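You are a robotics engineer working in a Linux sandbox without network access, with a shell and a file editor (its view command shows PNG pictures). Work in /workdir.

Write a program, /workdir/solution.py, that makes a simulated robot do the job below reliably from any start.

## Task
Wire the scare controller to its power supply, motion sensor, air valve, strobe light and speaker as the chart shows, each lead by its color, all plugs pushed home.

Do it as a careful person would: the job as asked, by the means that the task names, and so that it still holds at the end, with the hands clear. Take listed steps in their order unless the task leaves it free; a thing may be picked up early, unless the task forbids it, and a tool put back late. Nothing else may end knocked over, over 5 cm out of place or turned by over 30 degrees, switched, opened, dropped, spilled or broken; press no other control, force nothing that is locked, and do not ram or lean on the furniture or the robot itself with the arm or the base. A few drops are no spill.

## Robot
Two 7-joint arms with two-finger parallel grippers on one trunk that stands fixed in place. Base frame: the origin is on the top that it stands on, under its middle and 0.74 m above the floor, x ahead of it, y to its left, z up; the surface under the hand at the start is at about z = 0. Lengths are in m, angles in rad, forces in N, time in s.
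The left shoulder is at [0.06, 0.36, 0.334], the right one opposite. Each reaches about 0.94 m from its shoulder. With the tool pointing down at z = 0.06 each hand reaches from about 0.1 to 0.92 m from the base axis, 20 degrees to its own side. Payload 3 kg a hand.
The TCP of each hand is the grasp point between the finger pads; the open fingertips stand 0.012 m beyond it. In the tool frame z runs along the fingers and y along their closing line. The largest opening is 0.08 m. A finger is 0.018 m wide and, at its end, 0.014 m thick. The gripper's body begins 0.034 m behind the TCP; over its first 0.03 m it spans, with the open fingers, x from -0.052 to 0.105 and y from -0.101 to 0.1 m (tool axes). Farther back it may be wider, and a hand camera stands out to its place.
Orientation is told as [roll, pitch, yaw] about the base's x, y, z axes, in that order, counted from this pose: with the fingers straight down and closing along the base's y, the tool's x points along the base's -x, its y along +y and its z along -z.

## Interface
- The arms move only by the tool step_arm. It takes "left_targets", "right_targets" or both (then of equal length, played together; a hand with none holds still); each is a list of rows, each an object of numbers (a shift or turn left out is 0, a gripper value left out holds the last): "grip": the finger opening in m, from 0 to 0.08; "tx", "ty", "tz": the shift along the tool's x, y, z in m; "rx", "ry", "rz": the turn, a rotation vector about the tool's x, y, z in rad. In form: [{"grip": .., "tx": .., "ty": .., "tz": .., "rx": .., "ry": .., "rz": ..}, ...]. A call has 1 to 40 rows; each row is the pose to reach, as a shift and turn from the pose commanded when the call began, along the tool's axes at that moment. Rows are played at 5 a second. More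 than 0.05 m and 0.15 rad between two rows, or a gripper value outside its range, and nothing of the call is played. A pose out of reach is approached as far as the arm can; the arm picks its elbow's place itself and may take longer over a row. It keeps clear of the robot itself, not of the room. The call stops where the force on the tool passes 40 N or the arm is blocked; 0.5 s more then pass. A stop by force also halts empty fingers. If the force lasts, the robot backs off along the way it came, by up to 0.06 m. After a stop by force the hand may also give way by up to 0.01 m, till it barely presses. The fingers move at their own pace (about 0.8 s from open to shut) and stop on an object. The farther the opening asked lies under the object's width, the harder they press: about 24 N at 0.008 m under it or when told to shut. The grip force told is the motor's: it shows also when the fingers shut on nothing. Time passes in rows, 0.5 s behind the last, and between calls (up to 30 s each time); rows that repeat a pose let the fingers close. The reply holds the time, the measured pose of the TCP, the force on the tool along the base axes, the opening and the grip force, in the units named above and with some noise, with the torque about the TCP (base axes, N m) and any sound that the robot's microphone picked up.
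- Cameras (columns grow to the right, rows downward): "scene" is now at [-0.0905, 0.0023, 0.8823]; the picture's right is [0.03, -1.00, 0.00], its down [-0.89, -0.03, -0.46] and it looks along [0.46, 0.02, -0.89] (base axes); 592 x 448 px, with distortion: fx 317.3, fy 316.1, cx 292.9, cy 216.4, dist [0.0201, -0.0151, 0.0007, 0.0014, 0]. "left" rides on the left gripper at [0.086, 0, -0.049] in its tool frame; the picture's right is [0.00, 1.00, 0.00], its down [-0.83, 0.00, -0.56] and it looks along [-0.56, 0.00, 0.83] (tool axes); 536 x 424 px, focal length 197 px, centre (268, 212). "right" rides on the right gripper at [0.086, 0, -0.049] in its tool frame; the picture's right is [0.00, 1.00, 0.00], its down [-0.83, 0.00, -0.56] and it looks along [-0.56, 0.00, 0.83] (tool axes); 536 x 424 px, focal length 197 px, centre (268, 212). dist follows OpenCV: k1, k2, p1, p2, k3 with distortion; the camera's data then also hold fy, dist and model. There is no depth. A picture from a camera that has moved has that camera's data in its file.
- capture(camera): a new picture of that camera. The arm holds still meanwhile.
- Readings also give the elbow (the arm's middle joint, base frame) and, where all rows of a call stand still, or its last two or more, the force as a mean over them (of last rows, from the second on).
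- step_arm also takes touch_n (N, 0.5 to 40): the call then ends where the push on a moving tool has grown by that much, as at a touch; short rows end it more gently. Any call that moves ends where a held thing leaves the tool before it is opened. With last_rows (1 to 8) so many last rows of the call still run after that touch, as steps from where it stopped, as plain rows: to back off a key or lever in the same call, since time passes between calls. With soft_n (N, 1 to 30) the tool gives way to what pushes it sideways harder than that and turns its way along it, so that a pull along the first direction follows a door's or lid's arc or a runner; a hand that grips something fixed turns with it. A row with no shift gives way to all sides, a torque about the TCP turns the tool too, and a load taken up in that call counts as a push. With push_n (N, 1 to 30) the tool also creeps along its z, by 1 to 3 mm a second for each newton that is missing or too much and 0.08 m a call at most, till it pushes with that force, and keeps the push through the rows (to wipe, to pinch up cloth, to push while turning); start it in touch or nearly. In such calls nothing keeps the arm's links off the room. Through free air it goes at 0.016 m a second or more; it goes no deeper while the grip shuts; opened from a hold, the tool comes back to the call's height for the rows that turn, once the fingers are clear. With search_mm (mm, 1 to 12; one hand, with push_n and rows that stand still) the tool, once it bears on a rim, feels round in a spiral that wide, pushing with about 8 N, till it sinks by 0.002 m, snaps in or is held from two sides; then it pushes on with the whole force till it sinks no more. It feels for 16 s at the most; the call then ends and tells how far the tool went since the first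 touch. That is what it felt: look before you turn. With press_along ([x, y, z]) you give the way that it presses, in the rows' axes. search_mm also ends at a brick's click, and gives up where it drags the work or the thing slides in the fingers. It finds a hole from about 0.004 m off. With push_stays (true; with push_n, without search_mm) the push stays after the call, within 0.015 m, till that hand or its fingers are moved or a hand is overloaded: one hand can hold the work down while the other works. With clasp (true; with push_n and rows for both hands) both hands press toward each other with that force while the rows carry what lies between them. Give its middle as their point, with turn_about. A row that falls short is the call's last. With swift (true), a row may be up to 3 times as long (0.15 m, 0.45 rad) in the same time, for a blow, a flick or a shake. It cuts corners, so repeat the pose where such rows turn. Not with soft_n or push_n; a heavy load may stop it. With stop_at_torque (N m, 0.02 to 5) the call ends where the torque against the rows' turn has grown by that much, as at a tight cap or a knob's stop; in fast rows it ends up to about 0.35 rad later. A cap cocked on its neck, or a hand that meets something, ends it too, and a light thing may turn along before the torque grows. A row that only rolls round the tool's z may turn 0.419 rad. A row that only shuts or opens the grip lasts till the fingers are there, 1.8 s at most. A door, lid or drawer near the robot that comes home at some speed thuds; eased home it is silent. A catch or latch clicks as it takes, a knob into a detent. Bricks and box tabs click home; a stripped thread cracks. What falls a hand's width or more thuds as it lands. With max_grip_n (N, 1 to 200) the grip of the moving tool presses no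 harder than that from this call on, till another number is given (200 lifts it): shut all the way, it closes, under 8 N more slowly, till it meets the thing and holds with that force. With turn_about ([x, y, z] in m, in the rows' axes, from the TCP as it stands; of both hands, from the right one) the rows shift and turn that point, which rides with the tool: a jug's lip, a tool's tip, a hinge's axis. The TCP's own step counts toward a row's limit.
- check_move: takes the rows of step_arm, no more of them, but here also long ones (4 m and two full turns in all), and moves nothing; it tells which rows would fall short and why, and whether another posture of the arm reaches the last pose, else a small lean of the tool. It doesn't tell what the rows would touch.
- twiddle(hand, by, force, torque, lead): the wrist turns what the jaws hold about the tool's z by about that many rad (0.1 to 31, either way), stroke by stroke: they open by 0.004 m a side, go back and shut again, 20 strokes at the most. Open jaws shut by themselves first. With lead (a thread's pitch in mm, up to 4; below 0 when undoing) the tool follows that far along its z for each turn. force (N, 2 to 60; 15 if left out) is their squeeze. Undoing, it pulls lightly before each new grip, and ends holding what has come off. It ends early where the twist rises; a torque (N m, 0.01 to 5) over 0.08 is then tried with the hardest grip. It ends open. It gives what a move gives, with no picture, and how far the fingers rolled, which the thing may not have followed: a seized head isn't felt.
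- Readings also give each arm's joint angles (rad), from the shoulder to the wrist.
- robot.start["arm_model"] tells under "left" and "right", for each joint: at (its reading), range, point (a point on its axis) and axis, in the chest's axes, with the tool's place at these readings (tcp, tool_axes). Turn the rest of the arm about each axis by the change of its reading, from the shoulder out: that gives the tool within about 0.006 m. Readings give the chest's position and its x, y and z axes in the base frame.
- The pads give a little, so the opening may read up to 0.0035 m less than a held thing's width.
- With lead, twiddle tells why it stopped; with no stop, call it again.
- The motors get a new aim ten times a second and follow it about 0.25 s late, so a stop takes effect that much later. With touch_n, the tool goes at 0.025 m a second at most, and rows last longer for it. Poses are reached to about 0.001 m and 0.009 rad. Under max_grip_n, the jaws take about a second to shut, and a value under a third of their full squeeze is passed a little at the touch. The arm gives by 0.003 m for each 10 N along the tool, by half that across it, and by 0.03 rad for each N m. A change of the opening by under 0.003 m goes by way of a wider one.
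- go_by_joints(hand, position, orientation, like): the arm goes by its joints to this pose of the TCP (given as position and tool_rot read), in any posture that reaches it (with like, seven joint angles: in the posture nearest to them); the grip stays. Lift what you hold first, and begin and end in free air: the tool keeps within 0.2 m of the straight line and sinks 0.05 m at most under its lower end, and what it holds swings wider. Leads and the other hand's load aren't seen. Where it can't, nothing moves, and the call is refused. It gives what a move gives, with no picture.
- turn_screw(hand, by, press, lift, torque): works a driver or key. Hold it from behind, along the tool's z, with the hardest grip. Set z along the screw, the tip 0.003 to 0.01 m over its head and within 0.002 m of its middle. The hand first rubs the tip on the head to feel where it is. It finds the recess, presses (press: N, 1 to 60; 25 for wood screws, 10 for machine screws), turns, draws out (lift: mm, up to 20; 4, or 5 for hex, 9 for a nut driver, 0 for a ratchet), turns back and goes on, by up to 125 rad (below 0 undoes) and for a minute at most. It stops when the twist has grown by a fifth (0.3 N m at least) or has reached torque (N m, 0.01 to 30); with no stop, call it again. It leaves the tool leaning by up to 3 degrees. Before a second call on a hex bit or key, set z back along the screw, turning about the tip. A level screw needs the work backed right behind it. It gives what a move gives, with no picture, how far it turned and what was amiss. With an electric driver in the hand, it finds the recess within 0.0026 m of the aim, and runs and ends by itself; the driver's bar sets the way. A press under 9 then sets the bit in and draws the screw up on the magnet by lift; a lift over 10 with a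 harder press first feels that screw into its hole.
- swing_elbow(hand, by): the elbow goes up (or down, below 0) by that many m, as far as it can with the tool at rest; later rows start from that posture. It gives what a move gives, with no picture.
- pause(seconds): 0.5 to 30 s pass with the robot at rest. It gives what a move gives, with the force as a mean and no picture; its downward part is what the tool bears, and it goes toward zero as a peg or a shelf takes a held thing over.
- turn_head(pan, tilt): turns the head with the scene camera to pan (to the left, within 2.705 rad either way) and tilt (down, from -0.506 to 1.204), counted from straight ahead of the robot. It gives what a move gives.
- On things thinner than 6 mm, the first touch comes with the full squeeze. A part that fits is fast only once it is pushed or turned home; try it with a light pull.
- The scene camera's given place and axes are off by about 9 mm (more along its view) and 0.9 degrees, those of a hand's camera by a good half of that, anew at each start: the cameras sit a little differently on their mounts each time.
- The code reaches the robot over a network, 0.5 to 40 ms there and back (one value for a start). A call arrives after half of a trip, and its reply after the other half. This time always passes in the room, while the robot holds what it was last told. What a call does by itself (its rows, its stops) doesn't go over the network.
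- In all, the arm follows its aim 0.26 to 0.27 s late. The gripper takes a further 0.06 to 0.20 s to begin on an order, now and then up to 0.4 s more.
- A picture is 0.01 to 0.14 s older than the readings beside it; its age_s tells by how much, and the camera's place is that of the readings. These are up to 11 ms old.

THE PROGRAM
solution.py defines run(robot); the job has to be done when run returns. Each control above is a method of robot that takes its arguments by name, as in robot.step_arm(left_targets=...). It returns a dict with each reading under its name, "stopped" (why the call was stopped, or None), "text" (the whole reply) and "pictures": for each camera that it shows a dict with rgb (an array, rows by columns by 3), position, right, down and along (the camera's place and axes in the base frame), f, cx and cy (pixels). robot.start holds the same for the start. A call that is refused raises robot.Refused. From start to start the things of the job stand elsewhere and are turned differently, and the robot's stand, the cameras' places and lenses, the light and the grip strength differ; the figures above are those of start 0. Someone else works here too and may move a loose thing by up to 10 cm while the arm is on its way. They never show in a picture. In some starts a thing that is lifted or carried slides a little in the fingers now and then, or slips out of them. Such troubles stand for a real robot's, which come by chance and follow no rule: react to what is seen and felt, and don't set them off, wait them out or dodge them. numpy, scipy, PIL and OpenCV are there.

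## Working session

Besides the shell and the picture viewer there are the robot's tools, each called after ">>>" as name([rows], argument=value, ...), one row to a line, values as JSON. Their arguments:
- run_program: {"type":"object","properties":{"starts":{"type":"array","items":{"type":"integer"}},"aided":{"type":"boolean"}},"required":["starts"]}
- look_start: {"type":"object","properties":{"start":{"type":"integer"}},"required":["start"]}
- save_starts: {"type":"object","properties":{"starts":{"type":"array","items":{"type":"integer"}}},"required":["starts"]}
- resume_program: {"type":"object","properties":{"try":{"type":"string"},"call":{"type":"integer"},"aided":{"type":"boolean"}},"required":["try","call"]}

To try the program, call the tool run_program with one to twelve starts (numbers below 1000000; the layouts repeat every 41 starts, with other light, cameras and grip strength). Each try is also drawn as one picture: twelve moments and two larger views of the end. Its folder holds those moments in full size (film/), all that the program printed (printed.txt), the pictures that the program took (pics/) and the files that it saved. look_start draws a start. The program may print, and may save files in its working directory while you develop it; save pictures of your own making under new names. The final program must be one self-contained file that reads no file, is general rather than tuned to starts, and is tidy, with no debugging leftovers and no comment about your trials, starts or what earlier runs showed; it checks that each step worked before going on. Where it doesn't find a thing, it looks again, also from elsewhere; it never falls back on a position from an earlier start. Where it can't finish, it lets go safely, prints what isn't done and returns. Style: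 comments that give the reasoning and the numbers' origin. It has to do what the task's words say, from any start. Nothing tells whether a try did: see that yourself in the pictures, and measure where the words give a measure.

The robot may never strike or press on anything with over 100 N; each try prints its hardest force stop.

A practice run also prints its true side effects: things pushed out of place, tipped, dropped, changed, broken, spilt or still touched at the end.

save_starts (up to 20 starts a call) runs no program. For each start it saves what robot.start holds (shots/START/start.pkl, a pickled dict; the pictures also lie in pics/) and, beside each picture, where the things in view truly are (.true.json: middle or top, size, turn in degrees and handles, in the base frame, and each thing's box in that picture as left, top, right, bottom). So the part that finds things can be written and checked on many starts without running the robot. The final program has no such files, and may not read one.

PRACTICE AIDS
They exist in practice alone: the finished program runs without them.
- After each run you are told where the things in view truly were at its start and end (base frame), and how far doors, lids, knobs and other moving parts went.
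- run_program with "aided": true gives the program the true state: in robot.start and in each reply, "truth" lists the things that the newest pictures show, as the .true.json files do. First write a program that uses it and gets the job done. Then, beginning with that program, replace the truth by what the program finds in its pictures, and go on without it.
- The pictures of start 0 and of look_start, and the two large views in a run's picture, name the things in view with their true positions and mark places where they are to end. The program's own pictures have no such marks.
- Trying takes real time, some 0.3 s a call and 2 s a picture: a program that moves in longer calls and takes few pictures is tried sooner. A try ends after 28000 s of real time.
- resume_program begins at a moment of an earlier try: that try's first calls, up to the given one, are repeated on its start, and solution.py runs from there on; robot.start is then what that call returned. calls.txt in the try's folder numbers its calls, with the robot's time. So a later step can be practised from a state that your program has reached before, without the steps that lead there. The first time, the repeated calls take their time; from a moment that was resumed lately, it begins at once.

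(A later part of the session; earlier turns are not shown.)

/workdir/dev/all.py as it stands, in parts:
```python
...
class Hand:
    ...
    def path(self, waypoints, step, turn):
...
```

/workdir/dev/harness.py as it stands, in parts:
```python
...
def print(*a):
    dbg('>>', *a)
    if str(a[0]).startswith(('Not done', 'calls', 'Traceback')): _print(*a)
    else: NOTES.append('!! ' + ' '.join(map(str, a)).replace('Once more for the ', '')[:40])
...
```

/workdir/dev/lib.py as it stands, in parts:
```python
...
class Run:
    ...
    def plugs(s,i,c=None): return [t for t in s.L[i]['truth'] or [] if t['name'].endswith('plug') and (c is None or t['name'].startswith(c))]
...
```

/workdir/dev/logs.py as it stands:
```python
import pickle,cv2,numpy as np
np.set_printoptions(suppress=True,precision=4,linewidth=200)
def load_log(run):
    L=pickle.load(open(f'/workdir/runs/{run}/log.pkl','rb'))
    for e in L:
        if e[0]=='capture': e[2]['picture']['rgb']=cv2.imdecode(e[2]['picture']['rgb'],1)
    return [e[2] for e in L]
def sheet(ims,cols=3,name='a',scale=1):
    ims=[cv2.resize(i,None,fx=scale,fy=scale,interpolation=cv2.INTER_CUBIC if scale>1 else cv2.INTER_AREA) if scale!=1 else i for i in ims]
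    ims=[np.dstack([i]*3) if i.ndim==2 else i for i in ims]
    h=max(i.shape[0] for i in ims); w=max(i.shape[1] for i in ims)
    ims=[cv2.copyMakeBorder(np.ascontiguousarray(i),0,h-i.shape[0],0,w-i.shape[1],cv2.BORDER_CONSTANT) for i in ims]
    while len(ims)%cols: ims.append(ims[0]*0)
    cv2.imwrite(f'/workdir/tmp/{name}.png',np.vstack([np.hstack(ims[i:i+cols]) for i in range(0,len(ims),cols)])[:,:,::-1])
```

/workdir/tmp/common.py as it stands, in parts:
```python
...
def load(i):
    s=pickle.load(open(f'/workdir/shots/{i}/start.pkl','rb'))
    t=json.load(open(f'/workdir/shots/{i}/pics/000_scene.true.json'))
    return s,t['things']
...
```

>>> run_program(starts=[94,90,93,54,55,56,58,60,61,62,63,64], aided=true)

```text
start 94: the program ran to its end; ended at 945 s after 537 calls; force stops 0; side effects: none; picture: runs/023_start94/film.png
truly, at the start (base frame, m): yellow lead middle [0.392, -0.018, 0.003]; yellow plug middle [0.41, 0.221, 0.007], turned -1.0 degrees; yellow plug middle [0.37, -0.257, 0.007], turned -4.0 degrees; black lead middle [0.25, -0.188, 0.003]; black plug middle [0.226, 0.048, 0.007], turned 6.0 degrees; black plug middle [0.272, -0.425, 0.007], turned -175.0 degrees; green lead middle [0.368, 0.074, 0.003]; green plug middle [0.407, 0.346, 0.007], turned -8.0 degrees; green plug middle [0.326, -0.198, 0.007], turned 171.0 degrees; blue lead middle [0.411, -0.102, 0.003]; blue plug middle [0.425, 0.135, 0.007], turned 179.0 degrees; blue plug middle [0.398, -0.34, 0.007], turned 2.0 degrees; red lead middle [0.316, -0.039, 0.003]; red plug middle [0.319, 0.199, 0.007], turned -1.0 degrees; red plug middle [0.312, -0.276, 0.007], turned 0.0 degrees; wiring chart middle [0.677, -0.107, 0.133], turned -90.0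 degrees
truly, at the end (base frame, m): yellow lead middle [0.359, 0.107, 0.018]; yellow plug middle [0.438, 0.215, 0.042], turned -83.0 degrees; yellow plug middle [0.438, 0.133, 0.042], turned -92.0 degrees; black lead middle [0.321, 0.198, 0.019]; black plug middle [0.436, 0.315, 0.042], turned -121.0 degrees; black plug middle [0.436, 0.089, 0.042], turned -94.0 degrees; green lead middle [0.344, -0.127, 0.015]; green plug middle [0.438, 0.045, 0.042], turned -90.0 degrees; green plug middle [0.438, -0.325, 0.042], turned -93.0 degrees; blue lead middle [0.329, -0.088, 0.017]; blue plug middle [0.436, 0.001, 0.042], turned 78.0 degrees; blue plug middle [0.436, -0.218, 0.042], turned -97.0 degrees; red lead middle [0.312, -0.078, 0.021]; red plug middle [0.436, -0.043, 0.042], turned -103.0 degrees; red plug middle [0.436, -0.125, 0.042], turned -112.0 degrees
blue 8 along l move; blue 5 along r move; yellow 2 along l move; blue 8 across l in; blue 5 across r in; yellow 1 along r move; yellow 1 across r in; yellow 2 across l in; green 9 across l in; green 4 across r in; !! green lead: a finger landed on something; green 4 along r move; green 4 across r in; red 7 across l in; red 6 across r in; black 0 across r in; black 3 across l in; !! All ten plugs sit where the chart shows 
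calls 537 checks 16 real s 1129 clock 944.7 elbow -0.379

start 90: the program ran to its end; ended at 1046 s after 591 calls; force stops 0; side effects: none; picture: runs/023_start90/film.png
truly, at the start (base frame, m): yellow lead middle [0.376, 0.028, 0.003]; yellow plug middle [0.408, 0.266, 0.007], turned 172.0 degrees; yellow plug middle [0.344, -0.21, 0.007], turned -8.0 degrees; black lead middle [0.223, -0.112, 0.003]; black plug middle [0.186, 0.123, 0.007], turned 9.0 degrees; black plug middle [0.258, -0.347, 0.007], turned -172.0 degrees; green lead middle [0.275, 0.034, 0.003]; green plug middle [0.3, 0.304, 0.007], turned -179.0 degrees; green plug middle [0.273, -0.232, 0.007], turned -159.0 degrees; blue lead middle [0.378, -0.063, 0.003]; blue plug middle [0.414, 0.171, 0.007], turned 171.0 degrees; blue plug middle [0.341, -0.298, 0.007], turned -9.0 degrees; red lead middle [0.302, -0.082, 0.003]; red plug middle [0.283, 0.153, 0.008], turned -104.0 degrees; red plug middle [0.298, -0.319, 0.007], turned -179.0 degrees; wiring chart middle [0.682, -0.037, 0.133], turned -91.0 degrees
truly, at the end (base frame, m): yellow lead middle [0.315, 0.152, 0.019]; yellow plug middle [0.438, 0.215, 0.042], turned -15.0 degrees; yellow plug middle [0.438, 0.133, 0.042], turned -172.0 degrees; black lead middle [0.321, 0.202, 0.02]; black plug middle [0.436, 0.316, 0.042], turned -21.0 degrees; black plug middle [0.436, 0.089, 0.042], turned -180.0 degrees; green lead middle [0.33, -0.136, 0.018]; green plug middle [0.438, 0.045, 0.042], turned -81.0 degrees; green plug middle [0.438, -0.325, 0.042], turned 90.0 degrees; blue lead middle [0.322, -0.105, 0.015]; blue plug middle [0.436, 0.001, 0.042], turned -5.0 degrees; blue plug middle [0.436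, -0.218, 0.041], turned 168.0 degrees; red lead middle [0.325, -0.11, 0.021]; red plug middle [0.436, -0.043, 0.042], turned 90.0 degrees; red plug middle [0.436, -0.125, 0.042], turned -151.0 degrees
blue 5 along r move; yellow 2 along l move; blue 8 along l move; blue 8 across l in; blue 5 along r move; blue 5 across r in; yellow 1 along r move; yellow 1 across r in; yellow 2 across l in; green 9 across l in; green 4 cable l move; green 4 across r in; wedged [ 0.3 -4.1 15.7]; !! green lead: the fingers shut to 0.0026 m; green 4 cable l move; green 4 across r in; red 7 across l in; red 6 cable l move; red 6 across l in; black 0 across r in; black 3 across l in; !! All ten plugs sit where the chart shows 
calls 591 checks 19 real s 1234 clock 1046.4 elbow -0.3638

start 93: the program ran to its end; ended at 967 s after 544 calls; force stops 0; side effects: none; picture: runs/023_start93/film.png
truly, at the start (base frame, m): yellow lead middle [0.332, 0.08, 0.003]; yellow plug middle [0.299, 0.318, 0.007], turned -173.0 degrees; yellow plug middle [0.364, -0.158, 0.007], turned 8.0 degrees; black lead middle [0.255, -0.169, 0.004]; black plug middle [0.155, 0.043, 0.007], turned 36.0 degrees; black plug middle [0.314, -0.398, 0.007], turned -168.0 degrees; green lead middle [0.223, 0.077, 0.003]; green plug middle [0.192, 0.35, 0.007], turned 6.0 degrees; green plug middle [0.252, -0.196, 0.007], turned -171.0 degrees; blue lead middle [0.383, -0.044, 0.003]; blue plug middle [0.387, 0.194, 0.007], turned 179.0 degrees; blue plug middle [0.377, -0.281, 0.007], turned -1.0 degrees; red lead middle [0.401, -0.194, 0.003]; red plug middle [0.418, 0.043, 0.007], turned -4.0 degrees; red plug middle [0.383, -0.431, 0.007], turned -4.0 degrees; wiring chart middle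 [0.683, -0.054, 0.133], turned -90.0 degrees
truly, at the end (base frame, m): yellow lead middle [0.382, 0.115, 0.021]; yellow plug middle [0.438, 0.215, 0.042], turned 100.0 degrees; yellow plug middle [0.438, 0.133, 0.042], turned 90.0 degrees; black lead middle [0.341, 0.165, 0.017]; black plug middle [0.436, 0.315, 0.042], turned -81.0 degrees; black plug middle [0.436, 0.089, 0.042], turned -90.0 degrees; green lead middle [0.329, -0.14, 0.019]; green plug middle [0.438, 0.045, 0.042], turned -89.0 degrees; green plug middle [0.438, -0.325, 0.042], turned 96.0 degrees; blue lead middle [0.325, -0.099, 0.014]; blue plug middle [0.436, 0.001, 0.042], turned -91.0 degrees; blue plug middle [0.436, -0.218, 0.042], turned -112.0 degrees; red lead middle [0.339, -0.028, 0.02]; red plug middle [0.436, -0.043, 0.042], turned -43.0 degrees; red plug middle [0.436, -0.125, 0.042], turned -178.0 degrees
red 7 along r move; yellow 2 along l move; red 6 cable r move; red 7 across l in; red 6 across r in; !! red lead: a finger landed on something; red 6 across r in; blue 8 along l move; blue 8 across l in; blue 5 across r in; black 0 across r in; black 3 across l in; yellow 2 across l in; yellow 1 cable r move; yellow 1 across r in; green 9 across l in; green 4 across r in; !! All ten plugs sit where the chart shows 
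calls 544 checks 16 real s 1178 clock 967.1 elbow -0.4208

start 54: the program ran to its end; ended at 1034 s after 596 calls; force stops 0; side effects: none; picture: runs/023_start54/film.png
truly, at the start (base frame, m): yellow lead middle [0.418, -0.01, 0.003]; yellow plug middle [0.415, 0.23, 0.007], turned -180.0 degrees; yellow plug middle [0.421, -0.25, 0.007], turned 1.0 degrees; black lead middle [0.16, -0.047, 0.003]; black plug middle [0.14, 0.19, 0.007], turned 5.0 degrees; black plug middle [0.177, -0.284, 0.007], turned -176.0 degrees; green lead middle [0.316, 0.084, 0.003]; green plug middle [0.275, 0.355, 0.007], turned -170.0 degrees; green plug middle [0.359, -0.186, 0.007], turned -170.0 degrees; blue lead middle [0.392, -0.134, 0.003]; blue plug middle [0.412, 0.102, 0.007], turned -5.0 degrees; blue plug middle [0.371, -0.371, 0.007], turned 174.0 degrees; red lead middle [0.301, -0.045, 0.004]; red plug middle [0.357, 0.172, 0.007], turned -39.0 degrees; red plug middle [0.328, -0.277, 0.007], turned -175.0 degrees; wiring chart middle [0.676, 0.092, 0.133], turned -91.0 degrees
truly, at the end (base frame, m): yellow lead middle [0.356, 0.106, 0.022]; yellow plug middle [0.438, 0.215, 0.042], turned -30.0 degrees; yellow plug middle [0.438, 0.133, 0.042], turned -74.0 degrees; black lead middle [0.321, 0.202, 0.019]; black plug middle [0.436, 0.315, 0.042], turned -82.0 degrees; black plug middle [0.436, 0.089, 0.042], turned -107.0 degrees; green lead middle [0.333, -0.143, 0.013]; green plug middle [0.438, 0.045, 0.042], turned 88.0 degrees; green plug middle [0.438, -0.325, 0.042], turned 91.0 degrees; blue lead middle [0.341, -0.141, 0.016]; blue plug middle [0.436, 0.001, 0.042], turned 89.0 degrees; blue plug middle [0.436, -0.218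, 0.042], turned -91.0 degrees; red lead middle [0.335, -0.069, 0.02]; red plug middle [0.436, -0.043, 0.042], turned 90.0 degrees; red plug middle [0.436, -0.125, 0.042], turned 90.0 degrees
yellow 1 along r move; red 6 across r move; blue 5 along r move; yellow 1 across r in; yellow 2 along l move; yellow 2 across l in; green 9 along l move; blue 5 across r in; blue 8 askew l move; blue 8 across l in; green 9 across l in; green 4 cable r move; green 4 across r in; red 7 across l in; red 6 across r in; black 0 across r in; !! black lead: the arm can't make that move; black 0 cable r move; black 0 across r in; black 3 across l in; !! All ten plugs sit where the chart shows 
calls 596 checks 19 real s 1289 clock 1034.1 elbow -0.3752

start 55: the program ran to its end; ended at 968 s after 562 calls; force stops 0; side effects: none; picture: runs/023_start55/film.png
truly, at the start (base frame, m): yellow lead middle [0.43, 0.055, 0.003]; yellow plug middle [0.428, 0.295, 0.007], turned 180.0 degrees; yellow plug middle [0.431, -0.185, 0.007], turned 1.0 degrees; black lead middle [0.181, -0.003, 0.003]; black plug middle [0.175, 0.234, 0.007], turned 2.0 degrees; black plug middle [0.186, -0.241, 0.007], turned -179.0 degrees; green lead middle [0.305, 0.005, 0.003]; green plug middle [0.266, 0.275, 0.007], turned -171.0 degrees; green plug middle [0.35, -0.264, 0.007], turned 4.0 degrees; blue lead middle [0.32, 0.083, 0.004]; blue plug middle [0.309, 0.32, 0.007], turned -179.0 degrees; blue plug middle [0.318, -0.155, 0.008], turned -66.0 degrees; red lead middle [0.361, -0.074, 0.003]; red plug middle [0.311, 0.158, 0.007], turned 13.0 degrees; red plug middle [0.404, -0.308, 0.007], turned 11.0 degrees; wiring chart middle [0.678, 0.04, 0.133], turned -90.0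 degrees
truly, at the end (base frame, m): yellow lead middle [0.361, 0.154, 0.021]; yellow plug middle [0.438, 0.265, 0.042], turned -70.0 degrees; yellow plug middle [0.438, 0.183, 0.042], turned 138.0 degrees; black lead middle [0.347, 0.217, 0.02]; black plug middle [0.436, 0.365, 0.042], turned 81.0 degrees; black plug middle [0.436, 0.139, 0.042], turned 137.0 degrees; green lead middle [0.355, -0.101, 0.016]; green plug middle [0.438, 0.095, 0.042], turned -78.0 degrees; green plug middle [0.438, -0.275, 0.042], turned 131.0 degrees; blue lead middle [0.351, -0.014, 0.016]; blue plug middle [0.436, 0.051, 0.042], turned 67.0 degrees; blue plug middle [0.436, -0.168, 0.042], turned 91.0 degrees; red lead middle [0.311, -0.043, 0.021]; red plug middle [0.436, 0.007, 0.042], turned -90.0 degrees; red plug middle [0.436, -0.075, 0.042], turned -112.0 degrees
yellow 1 along r move; yellow 1 across r in; yellow 2 cable l move; high hold; !! yellow lead: the fingers shut to 0.0002 ; yellow 2 askew l move; yellow 2 across l in; red 7 along l move; red 7 across l in; red 6 cable r move; red 6 across r in; green 9 across l in; green 4 across r in; blue 5 across r in; blue 8 across l in; black 3 across l in; !! black lead: the arm can't make that move; no top view; black 0 across r in; !! black lead: the arm can't make that move; no top view; black 0 along r move; black 0 across r in; black 3 across r in; !! All ten plugs sit where the chart shows 
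calls 562 checks 18 real s 1132 clock 967.8 elbow -0.3682

start 56: the program ran to its end; ended at 936 s after 535 calls; force stops 0; side effects: none; picture: runs/023_start56/film.png
truly, at the start (base frame, m): yellow lead middle [0.391, 0.083, 0.003]; yellow plug middle [0.374, 0.322, 0.007], turned -176.0 degrees; yellow plug middle [0.406, -0.157, 0.007], turned 4.0 degrees; black lead middle [0.146, 0.032, 0.003]; black plug middle [0.147, 0.27, 0.007], turned 0.0 degrees; black plug middle [0.143, -0.206, 0.007], turned 179.0 degrees; green lead middle [0.235, 0.031, 0.003]; green plug middle [0.27, 0.304, 0.007], turned -7.0 degrees; green plug middle [0.198, -0.241, 0.007], turned 172.0 degrees; blue lead middle [0.36, -0.117, 0.003]; blue plug middle [0.361, 0.121, 0.007], turned 179.0 degrees; blue plug middle [0.358, -0.355, 0.007], turned 0.0 degrees; red lead middle [0.42, -0.069, 0.003]; red plug middle [0.408, 0.169, 0.007], turned 3.0 degrees; red plug middle [0.43, -0.306, 0.007], turned 3.0 degrees; wiring chart middle [0.677, -0.01, 0.133], turned -93.0 degrees
truly, at the end (base frame, m): yellow lead middle [0.374, 0.096, 0.021]; yellow plug middle [0.438, 0.215, 0.042], turned -85.0 degrees; yellow plug middle [0.438, 0.133, 0.042], turned -93.0 degrees; black lead middle [0.323, 0.194, 0.021]; black plug middle [0.436, 0.315, 0.042], turned 88.0 degrees; black plug middle [0.436, 0.089, 0.042], turned -97.0 degrees; green lead middle [0.329, -0.14, 0.017]; green plug middle [0.438, 0.045, 0.042], turned -71.0 degrees; green plug middle [0.438, -0.325, 0.042], turned -136.0 degrees; blue lead middle [0.369, -0.102, 0.016]; blue plug middle [0.436, 0.001, 0.042], turned -93.0 degrees; blue plug middle [0.436, -0.218, 0.042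], turned -90.0 degrees; red lead middle [0.338, -0.045, 0.016]; red plug middle [0.436, -0.043, 0.042], turned -89.0 degrees; red plug middle [0.436, -0.125, 0.042], turned 148.0 degrees
red 7 along l move; red 6 along r move; yellow 2 along l move; red 7 across l in; red 6 across r in; yellow 1 along r move; blue 5 along r move; yellow 1 across r in; yellow 2 across l in; blue 5 across r in; blue 8 across l in; green 9 across l in; green 4 across r in; black 3 across l in; no top view; black 0 cable r move; black 0 across r in; !! All ten plugs sit where the chart shows 
calls 535 checks 16 real s 1104 clock 935.7 elbow -0.3643

start 58: the program ran to its end; ended at 876 s after 503 calls; force stops 0; side effects: none; picture: runs/023_start58/film.png
truly, at the start (base frame, m): yellow lead middle [0.349, 0.078, 0.003]; yellow plug middle [0.398, 0.311, 0.007], turned 171.0 degrees; yellow plug middle [0.328, -0.157, 0.007], turned -173.0 degrees; black lead middle [0.166, -0.053, 0.003]; black plug middle [0.108, 0.177, 0.007], turned 15.0 degrees; black plug middle [0.223, -0.284, 0.007], turned -167.0 degrees; green lead middle [0.233, 0.094, 0.003]; green plug middle [0.289, 0.359, 0.007], turned 175.0 degrees; green plug middle [0.169, -0.172, 0.008], turned -73.0 degrees; blue lead middle [0.373, 0.015, 0.004]; blue plug middle [0.327, 0.246, 0.007], turned 14.0 degrees; blue plug middle [0.346, -0.213, 0.007], turned 156.0 degrees; red lead middle [0.266, -0.019, 0.004]; red plug middle [0.219, 0.212, 0.007], turned -40.0 degrees; red plug middle [0.297, -0.254, 0.007], turned -170.0 degrees; wiring chart middle [0.682, -0.007, 0.133], turned -89.0 degrees
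truly, at the end (base frame, m): yellow lead middle [0.348, 0.116, 0.018]; yellow plug middle [0.438, 0.215, 0.042], turned -88.0 degrees; yellow plug middle [0.438, 0.133, 0.042], turned -66.0 degrees; black lead middle [0.322, 0.2, 0.02]; black plug middle [0.436, 0.315, 0.042], turned 151.0 degrees; black plug middle [0.436, 0.089, 0.042], turned -75.0 degrees; green lead middle [0.328, -0.14, 0.022]; green plug middle [0.438, 0.045, 0.042], turned 169.0 degrees; green plug middle [0.438, -0.325, 0.042], turned -72.0 degrees; blue lead middle [0.34, -0.069, 0.021]; blue plug middle [0.436, 0.001, 0.042], turned -101.0 degrees; blue plug middle [0.436, -0.218, 0.042], turned 90.0 degrees; red lead middle [0.312, -0.091, 0.019]; red plug middle [0.436, -0.043, 0.042], turned -82.0 degrees; red plug middle [0.436, -0.125, 0.042], turned -17.0 degrees
yellow 1 along r move; yellow 1 across r in; yellow 2 across l in; blue 5 across r in; blue 8 along l move; blue 8 across l in; red 7 across l in; red 6 across r in; green 9 across l in; green 4 across r in; no top view; black 0 across r in; !! black lead: the arm can't make that move; black 3 along l move; black 3 across l in; no top view; black 0 cable r move; black 0 across r in; !! All ten plugs sit where the chart shows 
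calls 503 checks 15 real s 1009 clock 875.9 elbow -0.3642

start 60: the program ran to its end; ended at 985 s after 563 calls; force stops 0; side effects: none; picture: runs/023_start60/film.png
truly, at the start (base frame, m): yellow lead middle [0.332, -0.049, 0.003]; yellow plug middle [0.32, 0.19, 0.007], turned -178.0 degrees; yellow plug middle [0.334, -0.289, 0.007], turned -4.0 degrees; black lead middle [0.17, -0.136, 0.003]; black plug middle [0.172, 0.102, 0.007], turned 0.0 degrees; green lead middle [0.289, 0.054, 0.003]; green plug middle [0.249, 0.326, 0.007], turned 8.0 degrees; green plug middle [0.327, -0.219, 0.007], turned -172.0 degrees; blue lead middle [0.361, -0.135, 0.003]; blue plug middle [0.374, 0.103, 0.007], turned 175.0 degrees; blue plug middle [0.344, -0.372, 0.007], turned 170.0 degrees; red lead middle [0.248, -0.067, 0.003]; red plug middle [0.247, 0.171, 0.007], turned 0.0 degrees; red plug middle [0.248, -0.305, 0.007], turned 1.0 degrees; wiring chart middle [0.678, -0.073, 0.133], turned -86.0 degrees; short spider leg middle [0.443, 0.407, 0.055], turned 0.0 degrees
truly, at the end (base frame, m): yellow lead middle [0.339, 0.071, 0.015]; yellow plug middle [0.438, 0.165, 0.042], turned -11.0 degrees; yellow plug middle [0.438, 0.083, 0.042], turned -90.0 degrees; black lead middle [0.321, 0.152, 0.018]; black plug middle [0.436, 0.265, 0.042], turned -19.0 degrees; black plug middle [0.436, 0.039, 0.042], turned -103.0 degrees; green lead middle [0.338, -0.193, 0.017]; green plug middle [0.438, -0.005, 0.042], turned 29.0 degrees; green plug middle [0.438, -0.375, 0.042], turned 97.0 degrees; blue lead middle [0.33, -0.18, 0.019]; blue plug middle [0.436, -0.049, 0.042], turned -57.0 degrees; blue plug middle [0.436, -0.268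, 0.042], turned 147.0 degrees; red lead middle [0.311, -0.136, 0.021]; red plug middle [0.436, -0.093, 0.042], turned -55.0 degrees; red plug middle [0.436, -0.175, 0.042], turned -93.0 degrees
blue 8 along l move; blue 8 across l in; blue 5 along l move; blue 5 across r in; yellow 1 across r in; yellow 2 askew l move; !! yellow lead: it snagged on something; !! Looking again: stopped (left hand): the ; doubt [5]; absent 5; blue 5 askew l move; wedged [-6.2  1.3  2.5]; yellow 2 cable l move; yellow 2 across l in; green 9 across l in; green 4 across r in; blue 5 across r in; red 7 along l move; red 7 across l in; red 6 across r in; black 0 across r in; black 3 across l in; !! All ten plugs sit where the chart shows 
calls 563 checks 17 real s 1197 clock 985.3 elbow -0.3649

start 61: the program ran to its end; ended at 984 s after 555 calls; force stops 0; side effects: none; picture: runs/023_start61/film.png
truly, at the start (base frame, m): yellow lead middle [0.376, 0.043, 0.003]; yellow plug middle [0.379, 0.283, 0.007], turned 179.0 degrees; yellow plug middle [0.37, -0.197, 0.007], turned 0.0 degrees; black lead middle [0.323, -0.158, 0.004]; black plug middle [0.287, 0.076, 0.007], turned -108.0 degrees; black plug middle [0.345, -0.395, 0.007], turned -172.0 degrees; green lead middle [0.306, 0.132, 0.003]; green plug middle [0.343, 0.404, 0.007], turned -8.0 degrees; green plug middle [0.267, -0.141, 0.007], turned 172.0 degrees; blue lead middle [0.398, -0.073, 0.003]; blue plug middle [0.4, 0.165, 0.007], turned -179.0 degrees; blue plug middle [0.389, -0.311, 0.007], turned 4.0 degrees; red lead middle [0.298, -0.07, 0.003]; red plug middle [0.325, 0.165, 0.007], turned -5.0 degrees; red plug middle [0.278, -0.306, 0.007], turned -6.0 degrees; wiring chart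 middle [0.68, 0.139, 0.133], turned -90.0 degrees
truly, at the end (base frame, m): yellow lead middle [0.321, 0.188, 0.016]; yellow plug middle [0.438, 0.265, 0.042], turned -69.0 degrees; yellow plug middle [0.438, 0.183, 0.042], turned -96.0 degrees; black lead middle [0.355, 0.2, 0.026]; black plug middle [0.436, 0.365, 0.042], turned 45.0 degrees; black plug middle [0.436, 0.139, 0.042], turned -125.0 degrees; green lead middle [0.345, -0.063, 0.023]; green plug middle [0.438, 0.095, 0.042], turned -93.0 degrees; green plug middle [0.438, -0.275, 0.042], turned 90.0 degrees; blue lead middle [0.34, -0.025, 0.018]; blue plug middle [0.436, 0.051, 0.042], turned -85.0 degrees; blue plug middle [0.436, -0.168, 0.042], turned 94.0 degrees; red lead middle [0.346, 0.006, 0.021]; red plug middle [0.436, 0.007, 0.042], turned -90.0 degrees; red plug middle [0.436, -0.075, 0.042], turned 84.0 degrees
blue 5 along r move; yellow 2 along l move; blue 8 along l move; blue 8 across l in; blue 5 across r in; yellow 1 along r move; yellow 1 across r in; yellow 2 across l in; green 4 across r move; black 0 across r in; black 3 across l in; red 7 across l in; red 6 across r in; !! red lead: it snagged on something; red 6 along r move; red 6 across r in; green 4 across r in; green 9 across l in; !! All ten plugs sit where the chart shows 
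calls 555 checks 17 real s 1250 clock 983.8 elbow -0.3633

start 62: the program ran to its end; ended at 1169 s after 681 calls; force stops 0; side effects: none; picture: runs/023_start62/film.png
truly, at the start (base frame, m): yellow lead middle [0.408, 0.086, 0.003]; yellow plug middle [0.387, 0.326, 0.007], turned -176.0 degrees; yellow plug middle [0.425, -0.153, 0.007], turned 5.0 degrees; black lead middle [0.194, 0.023, 0.003]; black plug middle [0.188, 0.261, 0.007], turned 1.0 degrees; black plug middle [0.198, -0.214, 0.007], turned -179.0 degrees; green lead middle [0.368, -0.025, 0.003]; green plug middle [0.405, 0.245, 0.007], turned 177.0 degrees; green plug middle [0.349, -0.297, 0.007], turned -180.0 degrees; blue lead middle [0.397, -0.071, 0.005]; blue plug middle [0.368, 0.165, 0.007], turned 3.0 degrees; blue plug middle [0.403, -0.307, 0.007], turned -7.0 degrees; red lead middle [0.385, -0.131, 0.004]; red plug middle [0.418, 0.103, 0.008], turned -71.0 degrees; red plug middle [0.354, -0.365, 0.007], turned -4.0 degrees; wiring chart middle [0.675, 0.096, 0.133], turned -92.0 degrees
truly, at the end (base frame, m): yellow lead middle [0.312, 0.167, 0.019]; yellow plug middle [0.438, 0.215, 0.042], turned 82.0 degrees; yellow plug middle [0.438, 0.133, 0.042], turned 136.0 degrees; black lead middle [0.322, 0.192, 0.027]; black plug middle [0.436, 0.315, 0.042], turned -90.0 degrees; black plug middle [0.436, 0.089, 0.042], turned -90.0 degrees; green lead middle [0.388, -0.132, 0.022]; green plug middle [0.438, 0.045, 0.042], turned -90.0 degrees; green plug middle [0.438, -0.325, 0.042], turned -90.0 degrees; blue lead middle [0.322, -0.11, 0.016]; blue plug middle [0.435, 0.001, 0.041], turned -36.0 degrees; blue plug middle [0.436, -0.218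, 0.042], turned -92.0 degrees; red lead middle [0.325, -0.108, 0.019]; red plug middle [0.436, -0.043, 0.042], turned 90.0 degrees; red plug middle [0.436, -0.125, 0.042], turned 140.0 degrees
yellow 1 along r move; red 6 along r move; green 4 along r move; blue 5 along r move; yellow 1 across r in; yellow 2 askew l move; wedged [-8.8 -1.6  6.2]; !! yellow lead: it snagged on something; yellow 2 cable l move; !! yellow lead: a finger landed on somethin; yellow 2 askew l move; wedged [-8.  -2.5  4.4]; yellow 2 across l in; blue 8 along l move; blue 8 across l in; blue 5 across r in; red 7 along l move; red 7 across l in; red 6 along l move; red 6 across l in; green 4 across r in; green 9 reversed l move; green 9 across l in; black 3 across l in; black 0 along r move; !! black lead: the arm can't make that move; black 0 cable r move; black 0 across r in; !! All ten plugs sit where the chart shows 
calls 681 checks 23 real s 1416 clock 1169.2 elbow -0.3814

start 63: the program ran to its end; ended at 1225 s after 705 calls; force stops 0; side effects: none; picture: runs/023_start63/film.png
truly, at the start (base frame, m): yellow lead middle [0.398, 0.022, 0.004]; yellow plug middle [0.422, 0.261, 0.007], turned -5.0 degrees; yellow plug middle [0.352, -0.212, 0.007], turned -63.0 degrees; black lead middle [0.328, -0.211, 0.003]; black plug middle [0.368, 0.023, 0.007], turned -8.0 degrees; black plug middle [0.284, -0.445, 0.007], turned 169.0 degrees; green lead middle [0.245, 0.116, 0.003]; green plug middle [0.229, 0.39, 0.007], turned 3.0 degrees; green plug middle [0.262, -0.158, 0.007], turned -176.0 degrees; blue lead middle [0.382, -0.087, 0.003]; blue plug middle [0.381, 0.15, 0.007], turned 178.0 degrees; blue plug middle [0.385, -0.322, 0.007], turned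 -8.0 degrees; red lead middle [0.255, -0.037, 0.004]; red plug middle [0.168, 0.177, 0.007], turned 38.0 degrees; red plug middle [0.285, -0.271, 0.007], turned -175.0 degrees; short spider leg middle [0.443, 0.457, 0.055], turned 0.0 degrees
truly, at the end (base frame, m): yellow lead middle [0.377, 0.103, 0.023]; yellow plug middle [0.438, 0.215, 0.042], turned -61.0 degrees; yellow plug middle [0.438, 0.133, 0.042], turned 127.0 degrees; black lead middle [0.375, 0.154, 0.018]; black plug middle [0.436, 0.315, 0.042], turned -50.0 degrees; black plug middle [0.436, 0.089, 0.042], turned -163.0 degrees; green lead middle [0.372, -0.136, 0.025]; green plug middle [0.438, 0.045, 0.042], turned -82.0 degrees; green plug middle [0.438, -0.325, 0.042], turned 90.0 degrees; blue lead middle [0.403, -0.055, 0.022]; blue plug middle [0.436, 0.001, 0.042], turned -114.0 degrees; blue plug middle [0.436, -0.218, 0.042], turned 0.0 degrees; red lead middle [0.311, -0.08, 0.016]; red plug middle [0.436, -0.043, 0.042], turned -45.0 degrees; red plug middle [0.436, -0.125, 0.042], turned -167.0 degrees
yellow 1 along r move; blue 5 along r move; yellow 1 across r in; yellow 2 along l move; blue 5 across r move; yellow 2 across l in; missed [12.  1. -1.]; blue 8 along l move; black 0 along r move; blue 8 across l in; blue 5 across r in; black 0 across r in; black 3 along r move; black 3 across l in; red 7 across l in; red 6 across r in; no top view; green 4 cable r move; green 4 across r in; green 9 cable l move; stepping over; !! green lead: it snagged on something; green 9 cable r move; green 9 cable r move; green 9 reversed r move; green 9 across r in; !! All ten plugs sit where the chart shows 
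calls 705 checks 22 real s 1604 clock 1225.3 elbow -0.4025

start 64: the program ran to its end; ended at 1083 s after 618 calls; force stops 0; side effects: none; picture: runs/023_start64/film.png
truly, at the start (base frame, m): yellow lead middle [0.379, -0.015, 0.003]; yellow plug middle [0.348, 0.223, 0.007], turned 7.0 degrees; yellow plug middle [0.414, -0.252, 0.007], turned -166.0 degrees; black lead middle [0.343, -0.199, 0.003]; black plug middle [0.284, 0.03, 0.007], turned -164.0 degrees; black plug middle [0.409, -0.426, 0.007], turned 13.0 degrees; green lead middle [0.263, 0.032, 0.003]; green plug middle [0.251, 0.306, 0.007], turned 2.0 degrees; green plug middle [0.273, -0.243, 0.007], turned -178.0 degrees; blue lead middle [0.409, -0.09, 0.003]; blue plug middle [0.418, 0.148, 0.007], turned 177.0 degrees; blue plug middle [0.399, -0.327, 0.007], turned -2.0 degrees; red lead middle [0.364, -0.09, 0.005]; red plug middle [0.385, 0.145, 0.007], turned 1.0 degrees; red plug middle [0.35, -0.326, 0.007], turned -134.0 degrees; wiring chart middle [0.668, 0.032, 0.133], turned -90.0 degrees
truly, at the end (base frame, m): yellow lead middle [0.359, 0.131, 0.022]; yellow plug middle [0.438, 0.215, 0.042], turned 89.0 degrees; yellow plug middle [0.438, 0.133, 0.042], turned -91.0 degrees; black lead middle [0.346, 0.181, 0.017]; black plug middle [0.436, 0.315, 0.042], turned -54.0 degrees; black plug middle [0.436, 0.089, 0.042], turned -90.0 degrees; green lead middle [0.329, -0.141, 0.02]; green plug middle [0.438, 0.045, 0.042], turned 59.0 degrees; green plug middle [0.438, -0.325, 0.042], turned -151.0 degrees; blue lead middle [0.364, -0.055, 0.021]; blue plug middle [0.436, 0.001, 0.042], turned 62.0 degrees; blue plug middle [0.436, -0.218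, 0.042], turned -100.0 degrees; red lead middle [0.315, -0.096, 0.016]; red plug middle [0.436, -0.043, 0.042], turned 89.0 degrees; red plug middle [0.436, -0.125, 0.042], turned 169.0 degrees
blue 8 along l move; blue 5 along r move; yellow 2 along l move; blue 5 across r in; blue 8 across l in; red 6 along r move; black 0 across r in; black 3 across l in; !! black lead: another lead hangs over the ; black 3 reversed r move; black 3 across l in; yellow 2 across l in; yellow 1 along r move; !! yellow lead: it snagged on something; yellow 1 along r move; yellow 1 across r in; red 7 across l in; red 6 cable l move; red 6 across r in; green 9 across l in; green 4 across r in; !! All ten plugs sit where the chart shows 
calls 618 checks 19 real s 1445 clock 1083.4 elbow -0.3796
```

```bash
cd /workdir/dev; cat > t51.py <<'E'
from lib import *
R=Run('023_start62')
print(R.board.origin,R.board.yaw)
last=None
for i,e in enumerate(R.L):
    for t in R.plugs(i,'blue'):
        if t['centre'][2]>0.035 and abs(t['centre'][1])<0.01 and t['centre'][0]>0.42:
            s=(t['centre'],t['tilt'],t['yaw'])
            if s!=last: print(i,t)
            last=s
print(len(R.L))
E
python3 t51.py; grep -n -B7 -A4 '^pressed 5' /workdir/runs/023_start62/log.txt | cut -c1-330; grep '^pressed' /workdir/runs/023_start62/log.txt
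```

```text
[0.4504 0.0448 0.    ] 0.0008599495298278762
71 {'name': 'blue plug', 'centre': [0.436, 0.001, 0.042], 'size': [0.014, 0.014, 0.05], 'yaw': -92.0, 'tilt': 89, 'foot_top_z': [0.032, 0.053]}
76 {'name': 'blue plug', 'centre': [0.436, 0.001, 0.042], 'size': [0.014, 0.014, 0.05], 'yaw': -91.0, 'tilt': 89, 'foot_top_z': [0.032, 0.053]}
93 {'name': 'blue plug', 'centre': [0.436, 0.001, 0.042], 'size': [0.014, 0.014, 0.05], 'yaw': -91.0, 'tilt': 90, 'foot_top_z': [0.032, 0.052]}
110 {'name': 'blue plug', 'centre': [0.436, 0.001, 0.042], 'size': [0.014, 0.014, 0.05], 'yaw': -90.0, 'tilt': 90, 'foot_top_z': [0.032, 0.052]}
133 {'name': 'blue plug', 'centre': [0.435, 0.001, 0.041], 'size': [0.014, 0.014, 0.05], 'yaw': -36.0, 'tilt': 94, 'foot_top_z': [0.032, 0.05]}
135
814-pressed 4 [1.1935 0.8706 1.4896] False
815-    #640 r t=1105.4 [0.4293, 0.0457, 0.052] [-0.006, -0.248, 0.0] F [0.2, 0.0, -0.5] w 0.0274    
816-    #641 r t=1106.7 [0.4275, 0.0453, 0.1147] [-0.005, -0.257, 0.0] F [-0.2, 0.2, -0.1] w 0.0274    
817-    #642 r t=1107.9 [0.4254, 0.0003, 0.0702] [0.005, -0.26, -0.002] F [-0.5, 0.5, -0.2] w 0.0274    
818-    #643 r t=1110.6 [0.4308, 0.0012, 0.0497] [-0.007, -0.258, 0.002] F [-1.1, -1.2, 1.7] w 0.0277 {'touch_n': 4.0}   
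819-    #644 r t=1111.5 [0.4297, 0.0008, 0.0507] [-0.009, -0.258, 0.0] F [-4.1, -2.1, 3.2] w 0.0145    
820-    #645 r t=1113.0 [0.4301, 0.0007, 0.0498] [-0.011, -0.252, 0.007] F [-19.2, -5.2, 5.2] w 0.0146 {'push_n': 20.0}   
821:pressed 5 [ 1.8557 -0.1294 -0.6104] False
822-    #646 r t=1114.8 [0.4296, -0.0001, 0.0503] [-0.01, -0.25, 0.005] F [-0.9, -0.2, -0.7] w 0.0282    
823-    #647 r t=1116.1 [0.4271, 0.0016, 0.1139] [-0.002, -0.26, 0.003] F [0.6, 0.2, -0.5] w 0.0282    
824-    #648 r t=1117.2 [0.4288, -0.0436, 0.069] [0.0, -0.26, 0.003] F [-0.4, 1.0, 0.9] w 0.0282    
825-    #649 r t=1119.8 [0.4279, -0.0432, 0.0494] [-0.002, -0.26, 0.003] F [1.0, -0.6, -0.1] w 0.0281 {'touch_n': 4.0}   
pressed 0 [ 2.3257  0.2707 -2.3104] False
pressed 1 [ 0.1397  0.2707 -0.4104] False
pressed 2 [1.7692 0.2706 0.7896] False
pressed 3 [-0.4686  0.3706  0.0896] False
pressed 4 [1.1935 0.8706 1.4896] False
pressed 5 [ 1.8557 -0.1294 -0.6104] False
pressed 6 [-0.0821  0.1706 -1.4104] False
pressed 7 [-0.8526 -0.0295  0.3896] False
pressed 8 [ 1.4674 -0.0295 -1.6104] False
pressed 9 [ 0.7754 -0.0295 -0.7104] False
```

```bash
cd /workdir/dev; cat seat.py; cat > t52.py <<'E'
from lib import *
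import glob,os,collections
C=collections.Counter()
for d in sorted(glob.glob('/workdir/runs/02[0-3]_*')):
    if not os.path.exists(d+'/log.pkl'): continue
    L=pickle.load(open(d+'/log.pkl','rb')); name=os.path.basename(d)
    hist=collections.defaultdict(list)
    for i,e in enumerate(L):
        for t in e[2].get('truth') or []:
            if t['name'].endswith('plug') and t['centre'][0]>0.425 and abs(t['centre'][2]-0.042)<0.004:
                c=t['name'].split()[0]
                gap=round((0.436+0.002*(c in('yellow','green'))-t['centre'][0])*1000)
                k=(c,round(t['centre'][1]/0.01))
                s=(gap,round(t['centre'][2]*1000),t['tilt'])
                if not hist[k] or hist[k][-1][1]!=s: hist[k].append((i,s)); C[s]+=1
    for k,h in hist.items():
        if any(s[0]!=0 or abs(s[2]-90)>2 for i,s in h): print(name,k,h)
print(sorted(C.items()))
E
python3 t52.py
```

```text
# when do plugs sit in sockets, by truth
from logs import *
import sys,re
SY=np.array([0.270, 0.170, 0.088, 0.044, 0.0, -0.044, -0.088, -0.170, -0.263, -0.370])
COL={0:'black',3:'black',1:'yellow',2:'yellow',4:'green',9:'green',5:'blue',8:'blue',6:'red',7:'red'}
for run in sys.argv[1:]:
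    L=pickle.load(open(f'/workdir/runs/{run}/log.pkl','rb')); txt=open(f'/workdir/runs/{run}/log.txt').read().split('\n')
    by=float([l for l in txt if l.startswith('sockets')][-1].split('] [')[1].split()[1])
    state={}; print(run,by); step=''
    for l in txt:
        if l.startswith('== step'): step=l
        m=re.search(r'picture (\d+)',l)
        if not m: continue
        e=L[int(m.group(1))][2]
        for t in e['truth'] or []:
            if t['name'].endswith('plug'):
                c=t['centre']
                for s in range(10):
                    if COL[s]==t['name'].split()[0]:
                        x=c[0]-0.002*(COL[s] in('yellow','green'))
                        if abs(c[1]-by-SY[s])<0.006 and abs(c[2]-0.042)<0.006 and x>0.42:
                            g=round((0.436-x)*1000)
                            if s in state and abs(state[s]-g)>1 or s not in state and g>1: print('   socket',s,'gap',g,'pic',m.group(1),'t',e['reading']['clock'],step)
                            state[s]=g
        for s in list(state):
            T=[t for t in e['truth'] or [] if t['name']==COL[s]+' plug']
            if len(T)==2 and not any(abs(t['centre'][1]-by-SY[s])<0.006 and abs(t['centre'][2]-0.042)<0.006 and t['centre'][0]>0.42 for t in T):
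                print('   socket',s,'OUT pic',m.group(1),'t',e['reading']['clock'],step); del state[s]
020_start25 ('blue', 0) [(25, (1, 43, 87)), (30, (1, 43, 88)), (59, (1, 42, 89)), (92, (0, 42, 90))]
020_start25 ('red', -12) [(66, (1, 43, 87)), (71, (1, 43, 88)), (77, (1, 42, 89)), (92, (0, 42, 90))]
020_start27 ('black', 14) [(65, (1, 43, 87)), (70, (1, 43, 88)), (85, (0, 42, 90))]
020_start28 ('black', 32) [(121, (1, 43, 87)), (123, (0, 42, 90))]
020_start29 ('blue', -27) [(21, (1, 43, 87)), (25, (1, 43, 88)), (46, (1, 43, 89)), (51, (1, 42, 89)), (98, (1, 42, 90)), (118, (0, 42, 90))]
020_start29 ('blue', -5) [(31, (1, 44, 86)), (36, (1, 43, 86)), (67, (1, 43, 87)), (116, (1, 43, 88)), (118, (0, 42, 90))]
020_start29 ('black', 4) [(69, (0, 42, 89)), (86, (1, 43, 87)), (87, (1, 43, 88)), (118, (0, 42, 90))]
020_start31 ('red', -9) [(47, (1, 43, 87)), (102, (0, 42, 90))]
020_start32 ('blue', 0) [(54, (0, 43, 88)), (64, (0, 43, 89)), (65, (0, 42, 89)), (70, (0, 42, 90)), (80, (1, 42, 90)), (86, (1, 42, 91)), (112, (0, 42, 90))]
020_start33 ('blue', -10) [(25, (1, 43, 87)), (30, (1, 43, 88)), (36, (1, 43, 89)), (52, (1, 42, 89)), (70, (1, 42, 90)), (163, (1, 42, 91)), (167, (0, 42, 90))]
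020_start33 ('blue', -32) [(36, (1, 43, 88)), (58, (1, 42, 89)), (167, (0, 42, 90))]
020_start33 ('red', -22) [(116, (0, 42, 89)), (121, (0, 42, 90)), (156, (1, 42, 89)), (157, (1, 42, 90)), (167, (0, 42, 89))]
020_start33 ('red', -14) [(122, (0, 42, 90)), (145, (1, 42, 90)), (156, (1, 43, 88)), (157, (1, 42, 89)), (167, (0, 42, 90))]
020_start34 ('blue', 0) [(25, (0, 42, 90)), (48, (1, 42, 90)), (54, (2, 42, 90)), (66, (2, 42, 89)), (68, (2, 42, 90)), (81, (2, 43, 89)), (92, (3, 42, 89)), (108, (3, 42, 90)), (189, (0, 42, 91))]
020_start34 ('blue', -22) [(31, (0, 42, 90)), (54, (1, 42, 89)), (67, (1, 44, 83)), (68, (2, 42, 89)), (81, (2, 42, 90)), (87, (2, 42, 91)), (174, (2, 41, 92)), (189, (0, 42, 91))]
020_start34 ('red', -4) [(187, (1, 43, 86)), (189, (0, 43, 88))]
020_start35 ('blue', 0) [(53, (0, 42, 90)), (70, (1, 41, 93)), (76, (1, 41, 94)), (88, (1, 43, 88)), (93, (1, 42, 91)), (94, (1, 40, 95))]
021_start0 ('blue', 0) [(25, (1, 43, 87)), (30, (1, 43, 88)), (48, (1, 43, 89)), (59, (1, 42, 89)), (97, (0, 42, 90))]
021_start0 ('black', 9) [(60, (0, 41, 92)), (71, (1, 43, 88)), (97, (0, 42, 90))]
021_start0 ('black', 31) [(71, (1, 42, 90))]
021_start18 ('red', -14) [(68, (1, 43, 88)), (79, (1, 42, 90)), (89, (1, 42, 91)), (140, (0, 41, 92))]
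021_start34 ('blue', 0) [(35, (0, 42, 90)), (53, (1, 41, 94)), (58, (1, 41, 93)), (140, (0, 41, 92))]
021_start36 ('red', -8) [(79, (1, 43, 87)), (85, (1, 43, 88)), (93, (0, 42, 90))]
021_start38 ('blue', -22) [(42, (0, 41, 92)), (64, (1, 42, 91)), (101, (0, 42, 90))]
023_start60 ('blue', -27) [(21, (0, 42, 90)), (41, (1, 45, 82)), (42, (3, 42, 89)), (47, (3, 42, 90)), (62, (3, 42, 91)), (63, (3, 41, 91)), (68, (3, 41, 92)), (106, (0, 42, 91))]
023_start60 ('yellow', 16) [(37, (0, 42, 91)), (41, (1, 42, 90)), (47, (1, 42, 91)), (106, (0, 42, 91))]
023_start61 ('black', 36) [(62, (0, 42, 91)), (79, (1, 42, 90)), (104, (0, 42, 90))]
023_start61 ('black', 14) [(68, (0, 42, 89)), (74, (0, 42, 90)), (79, (1, 43, 88)), (84, (1, 43, 89)), (89, (1, 42, 89)), (104, (0, 42, 90))]
023_start61 ('red', 1) [(90, (1, 43, 88)), (104, (0, 42, 90))]
023_start62 ('blue', 0) [(71, (0, 42, 89)), (93, (0, 42, 90)), (133, (1, 41, 94))]
023_start62 ('black', 9) [(116, (1, 43, 87)), (125, (1, 43, 88)), (131, (1, 43, 89)), (133, (0, 42, 90))]
023_start63 ('blue', 0) [(63, (1, 43, 86)), (74, (1, 43, 87)), (80, (1, 43, 88)), (102, (1, 42, 89)), (131, (0, 42, 90))]
023_start63 ('black', 32) [(69, (1, 43, 87)), (74, (1, 43, 88)), (80, (1, 42, 89)), (131, (0, 42, 90))]
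023_start63 ('red', -12) [(86, (0, 42, 90)), (107, (1, 42, 90)), (131, (0, 42, 91))]
023_start64 ('blue', 0) [(29, (1, 43, 87)), (34, (1, 43, 88)), (50, (1, 42, 89)), (57, (1, 42, 90)), (74, (1, 42, 91)), (117, (0, 42, 91))]
023_start64 ('black', 31) [(51, (0, 42, 90)), (74, (1, 42, 89)), (79, (1, 41, 92))]
023_start90 ('blue', -22) [(29, (1, 43, 87)), (34, (1, 43, 88)), (40, (1, 43, 89)), (45, (1, 42, 89)), (91, (1, 42, 90)), (117, (0, 41, 92))]
023_start93 ('red', -12) [(29, (0, 43, 88)), (39, (1, 43, 88)), (40, (1, 43, 89)), (55, (1, 42, 89)), (67, (1, 42, 90)), (99, (0, 42, 91))]
023_start93 ('black', 31) [(79, (1, 42, 90))]
023_start94 ('blue', -22) [(29, (0, 42, 90)), (52, (0, 42, 91)), (57, (1, 41, 92)), (100, (0, 42, 90))]
[((0, 41, 92), 8), ((0, 42, 89), 140), ((0, 42, 90), 345), ((0, 42, 91), 87), ((0, 43, 88), 37), ((0, 43, 89), 23), ((1, 40, 95), 1), ((1, 41, 92), 2), ((1, 41, 93), 2), ((1, 41, 94), 3), ((1, 42, 89), 16), ((1, 42, 90), 15), ((1, 42, 91), 7), ((1, 43, 86), 3), ((1, 43, 87), 16), ((1, 43, 88), 22), ((1, 43, 89), 7), ((1, 44, 83), 1), ((1, 44, 86), 1), ((1, 45, 82), 1), ((2, 41, 92), 1), ((2, 42, 89), 2), ((2, 42, 90), 3), ((2, 42, 91), 1), ((2, 43, 89), 1), ((3, 41, 91), 1), ((3, 41, 92), 1), ((3, 42, 89), 2), ((3, 42, 90), 2), ((3, 42, 91), 1)]
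```

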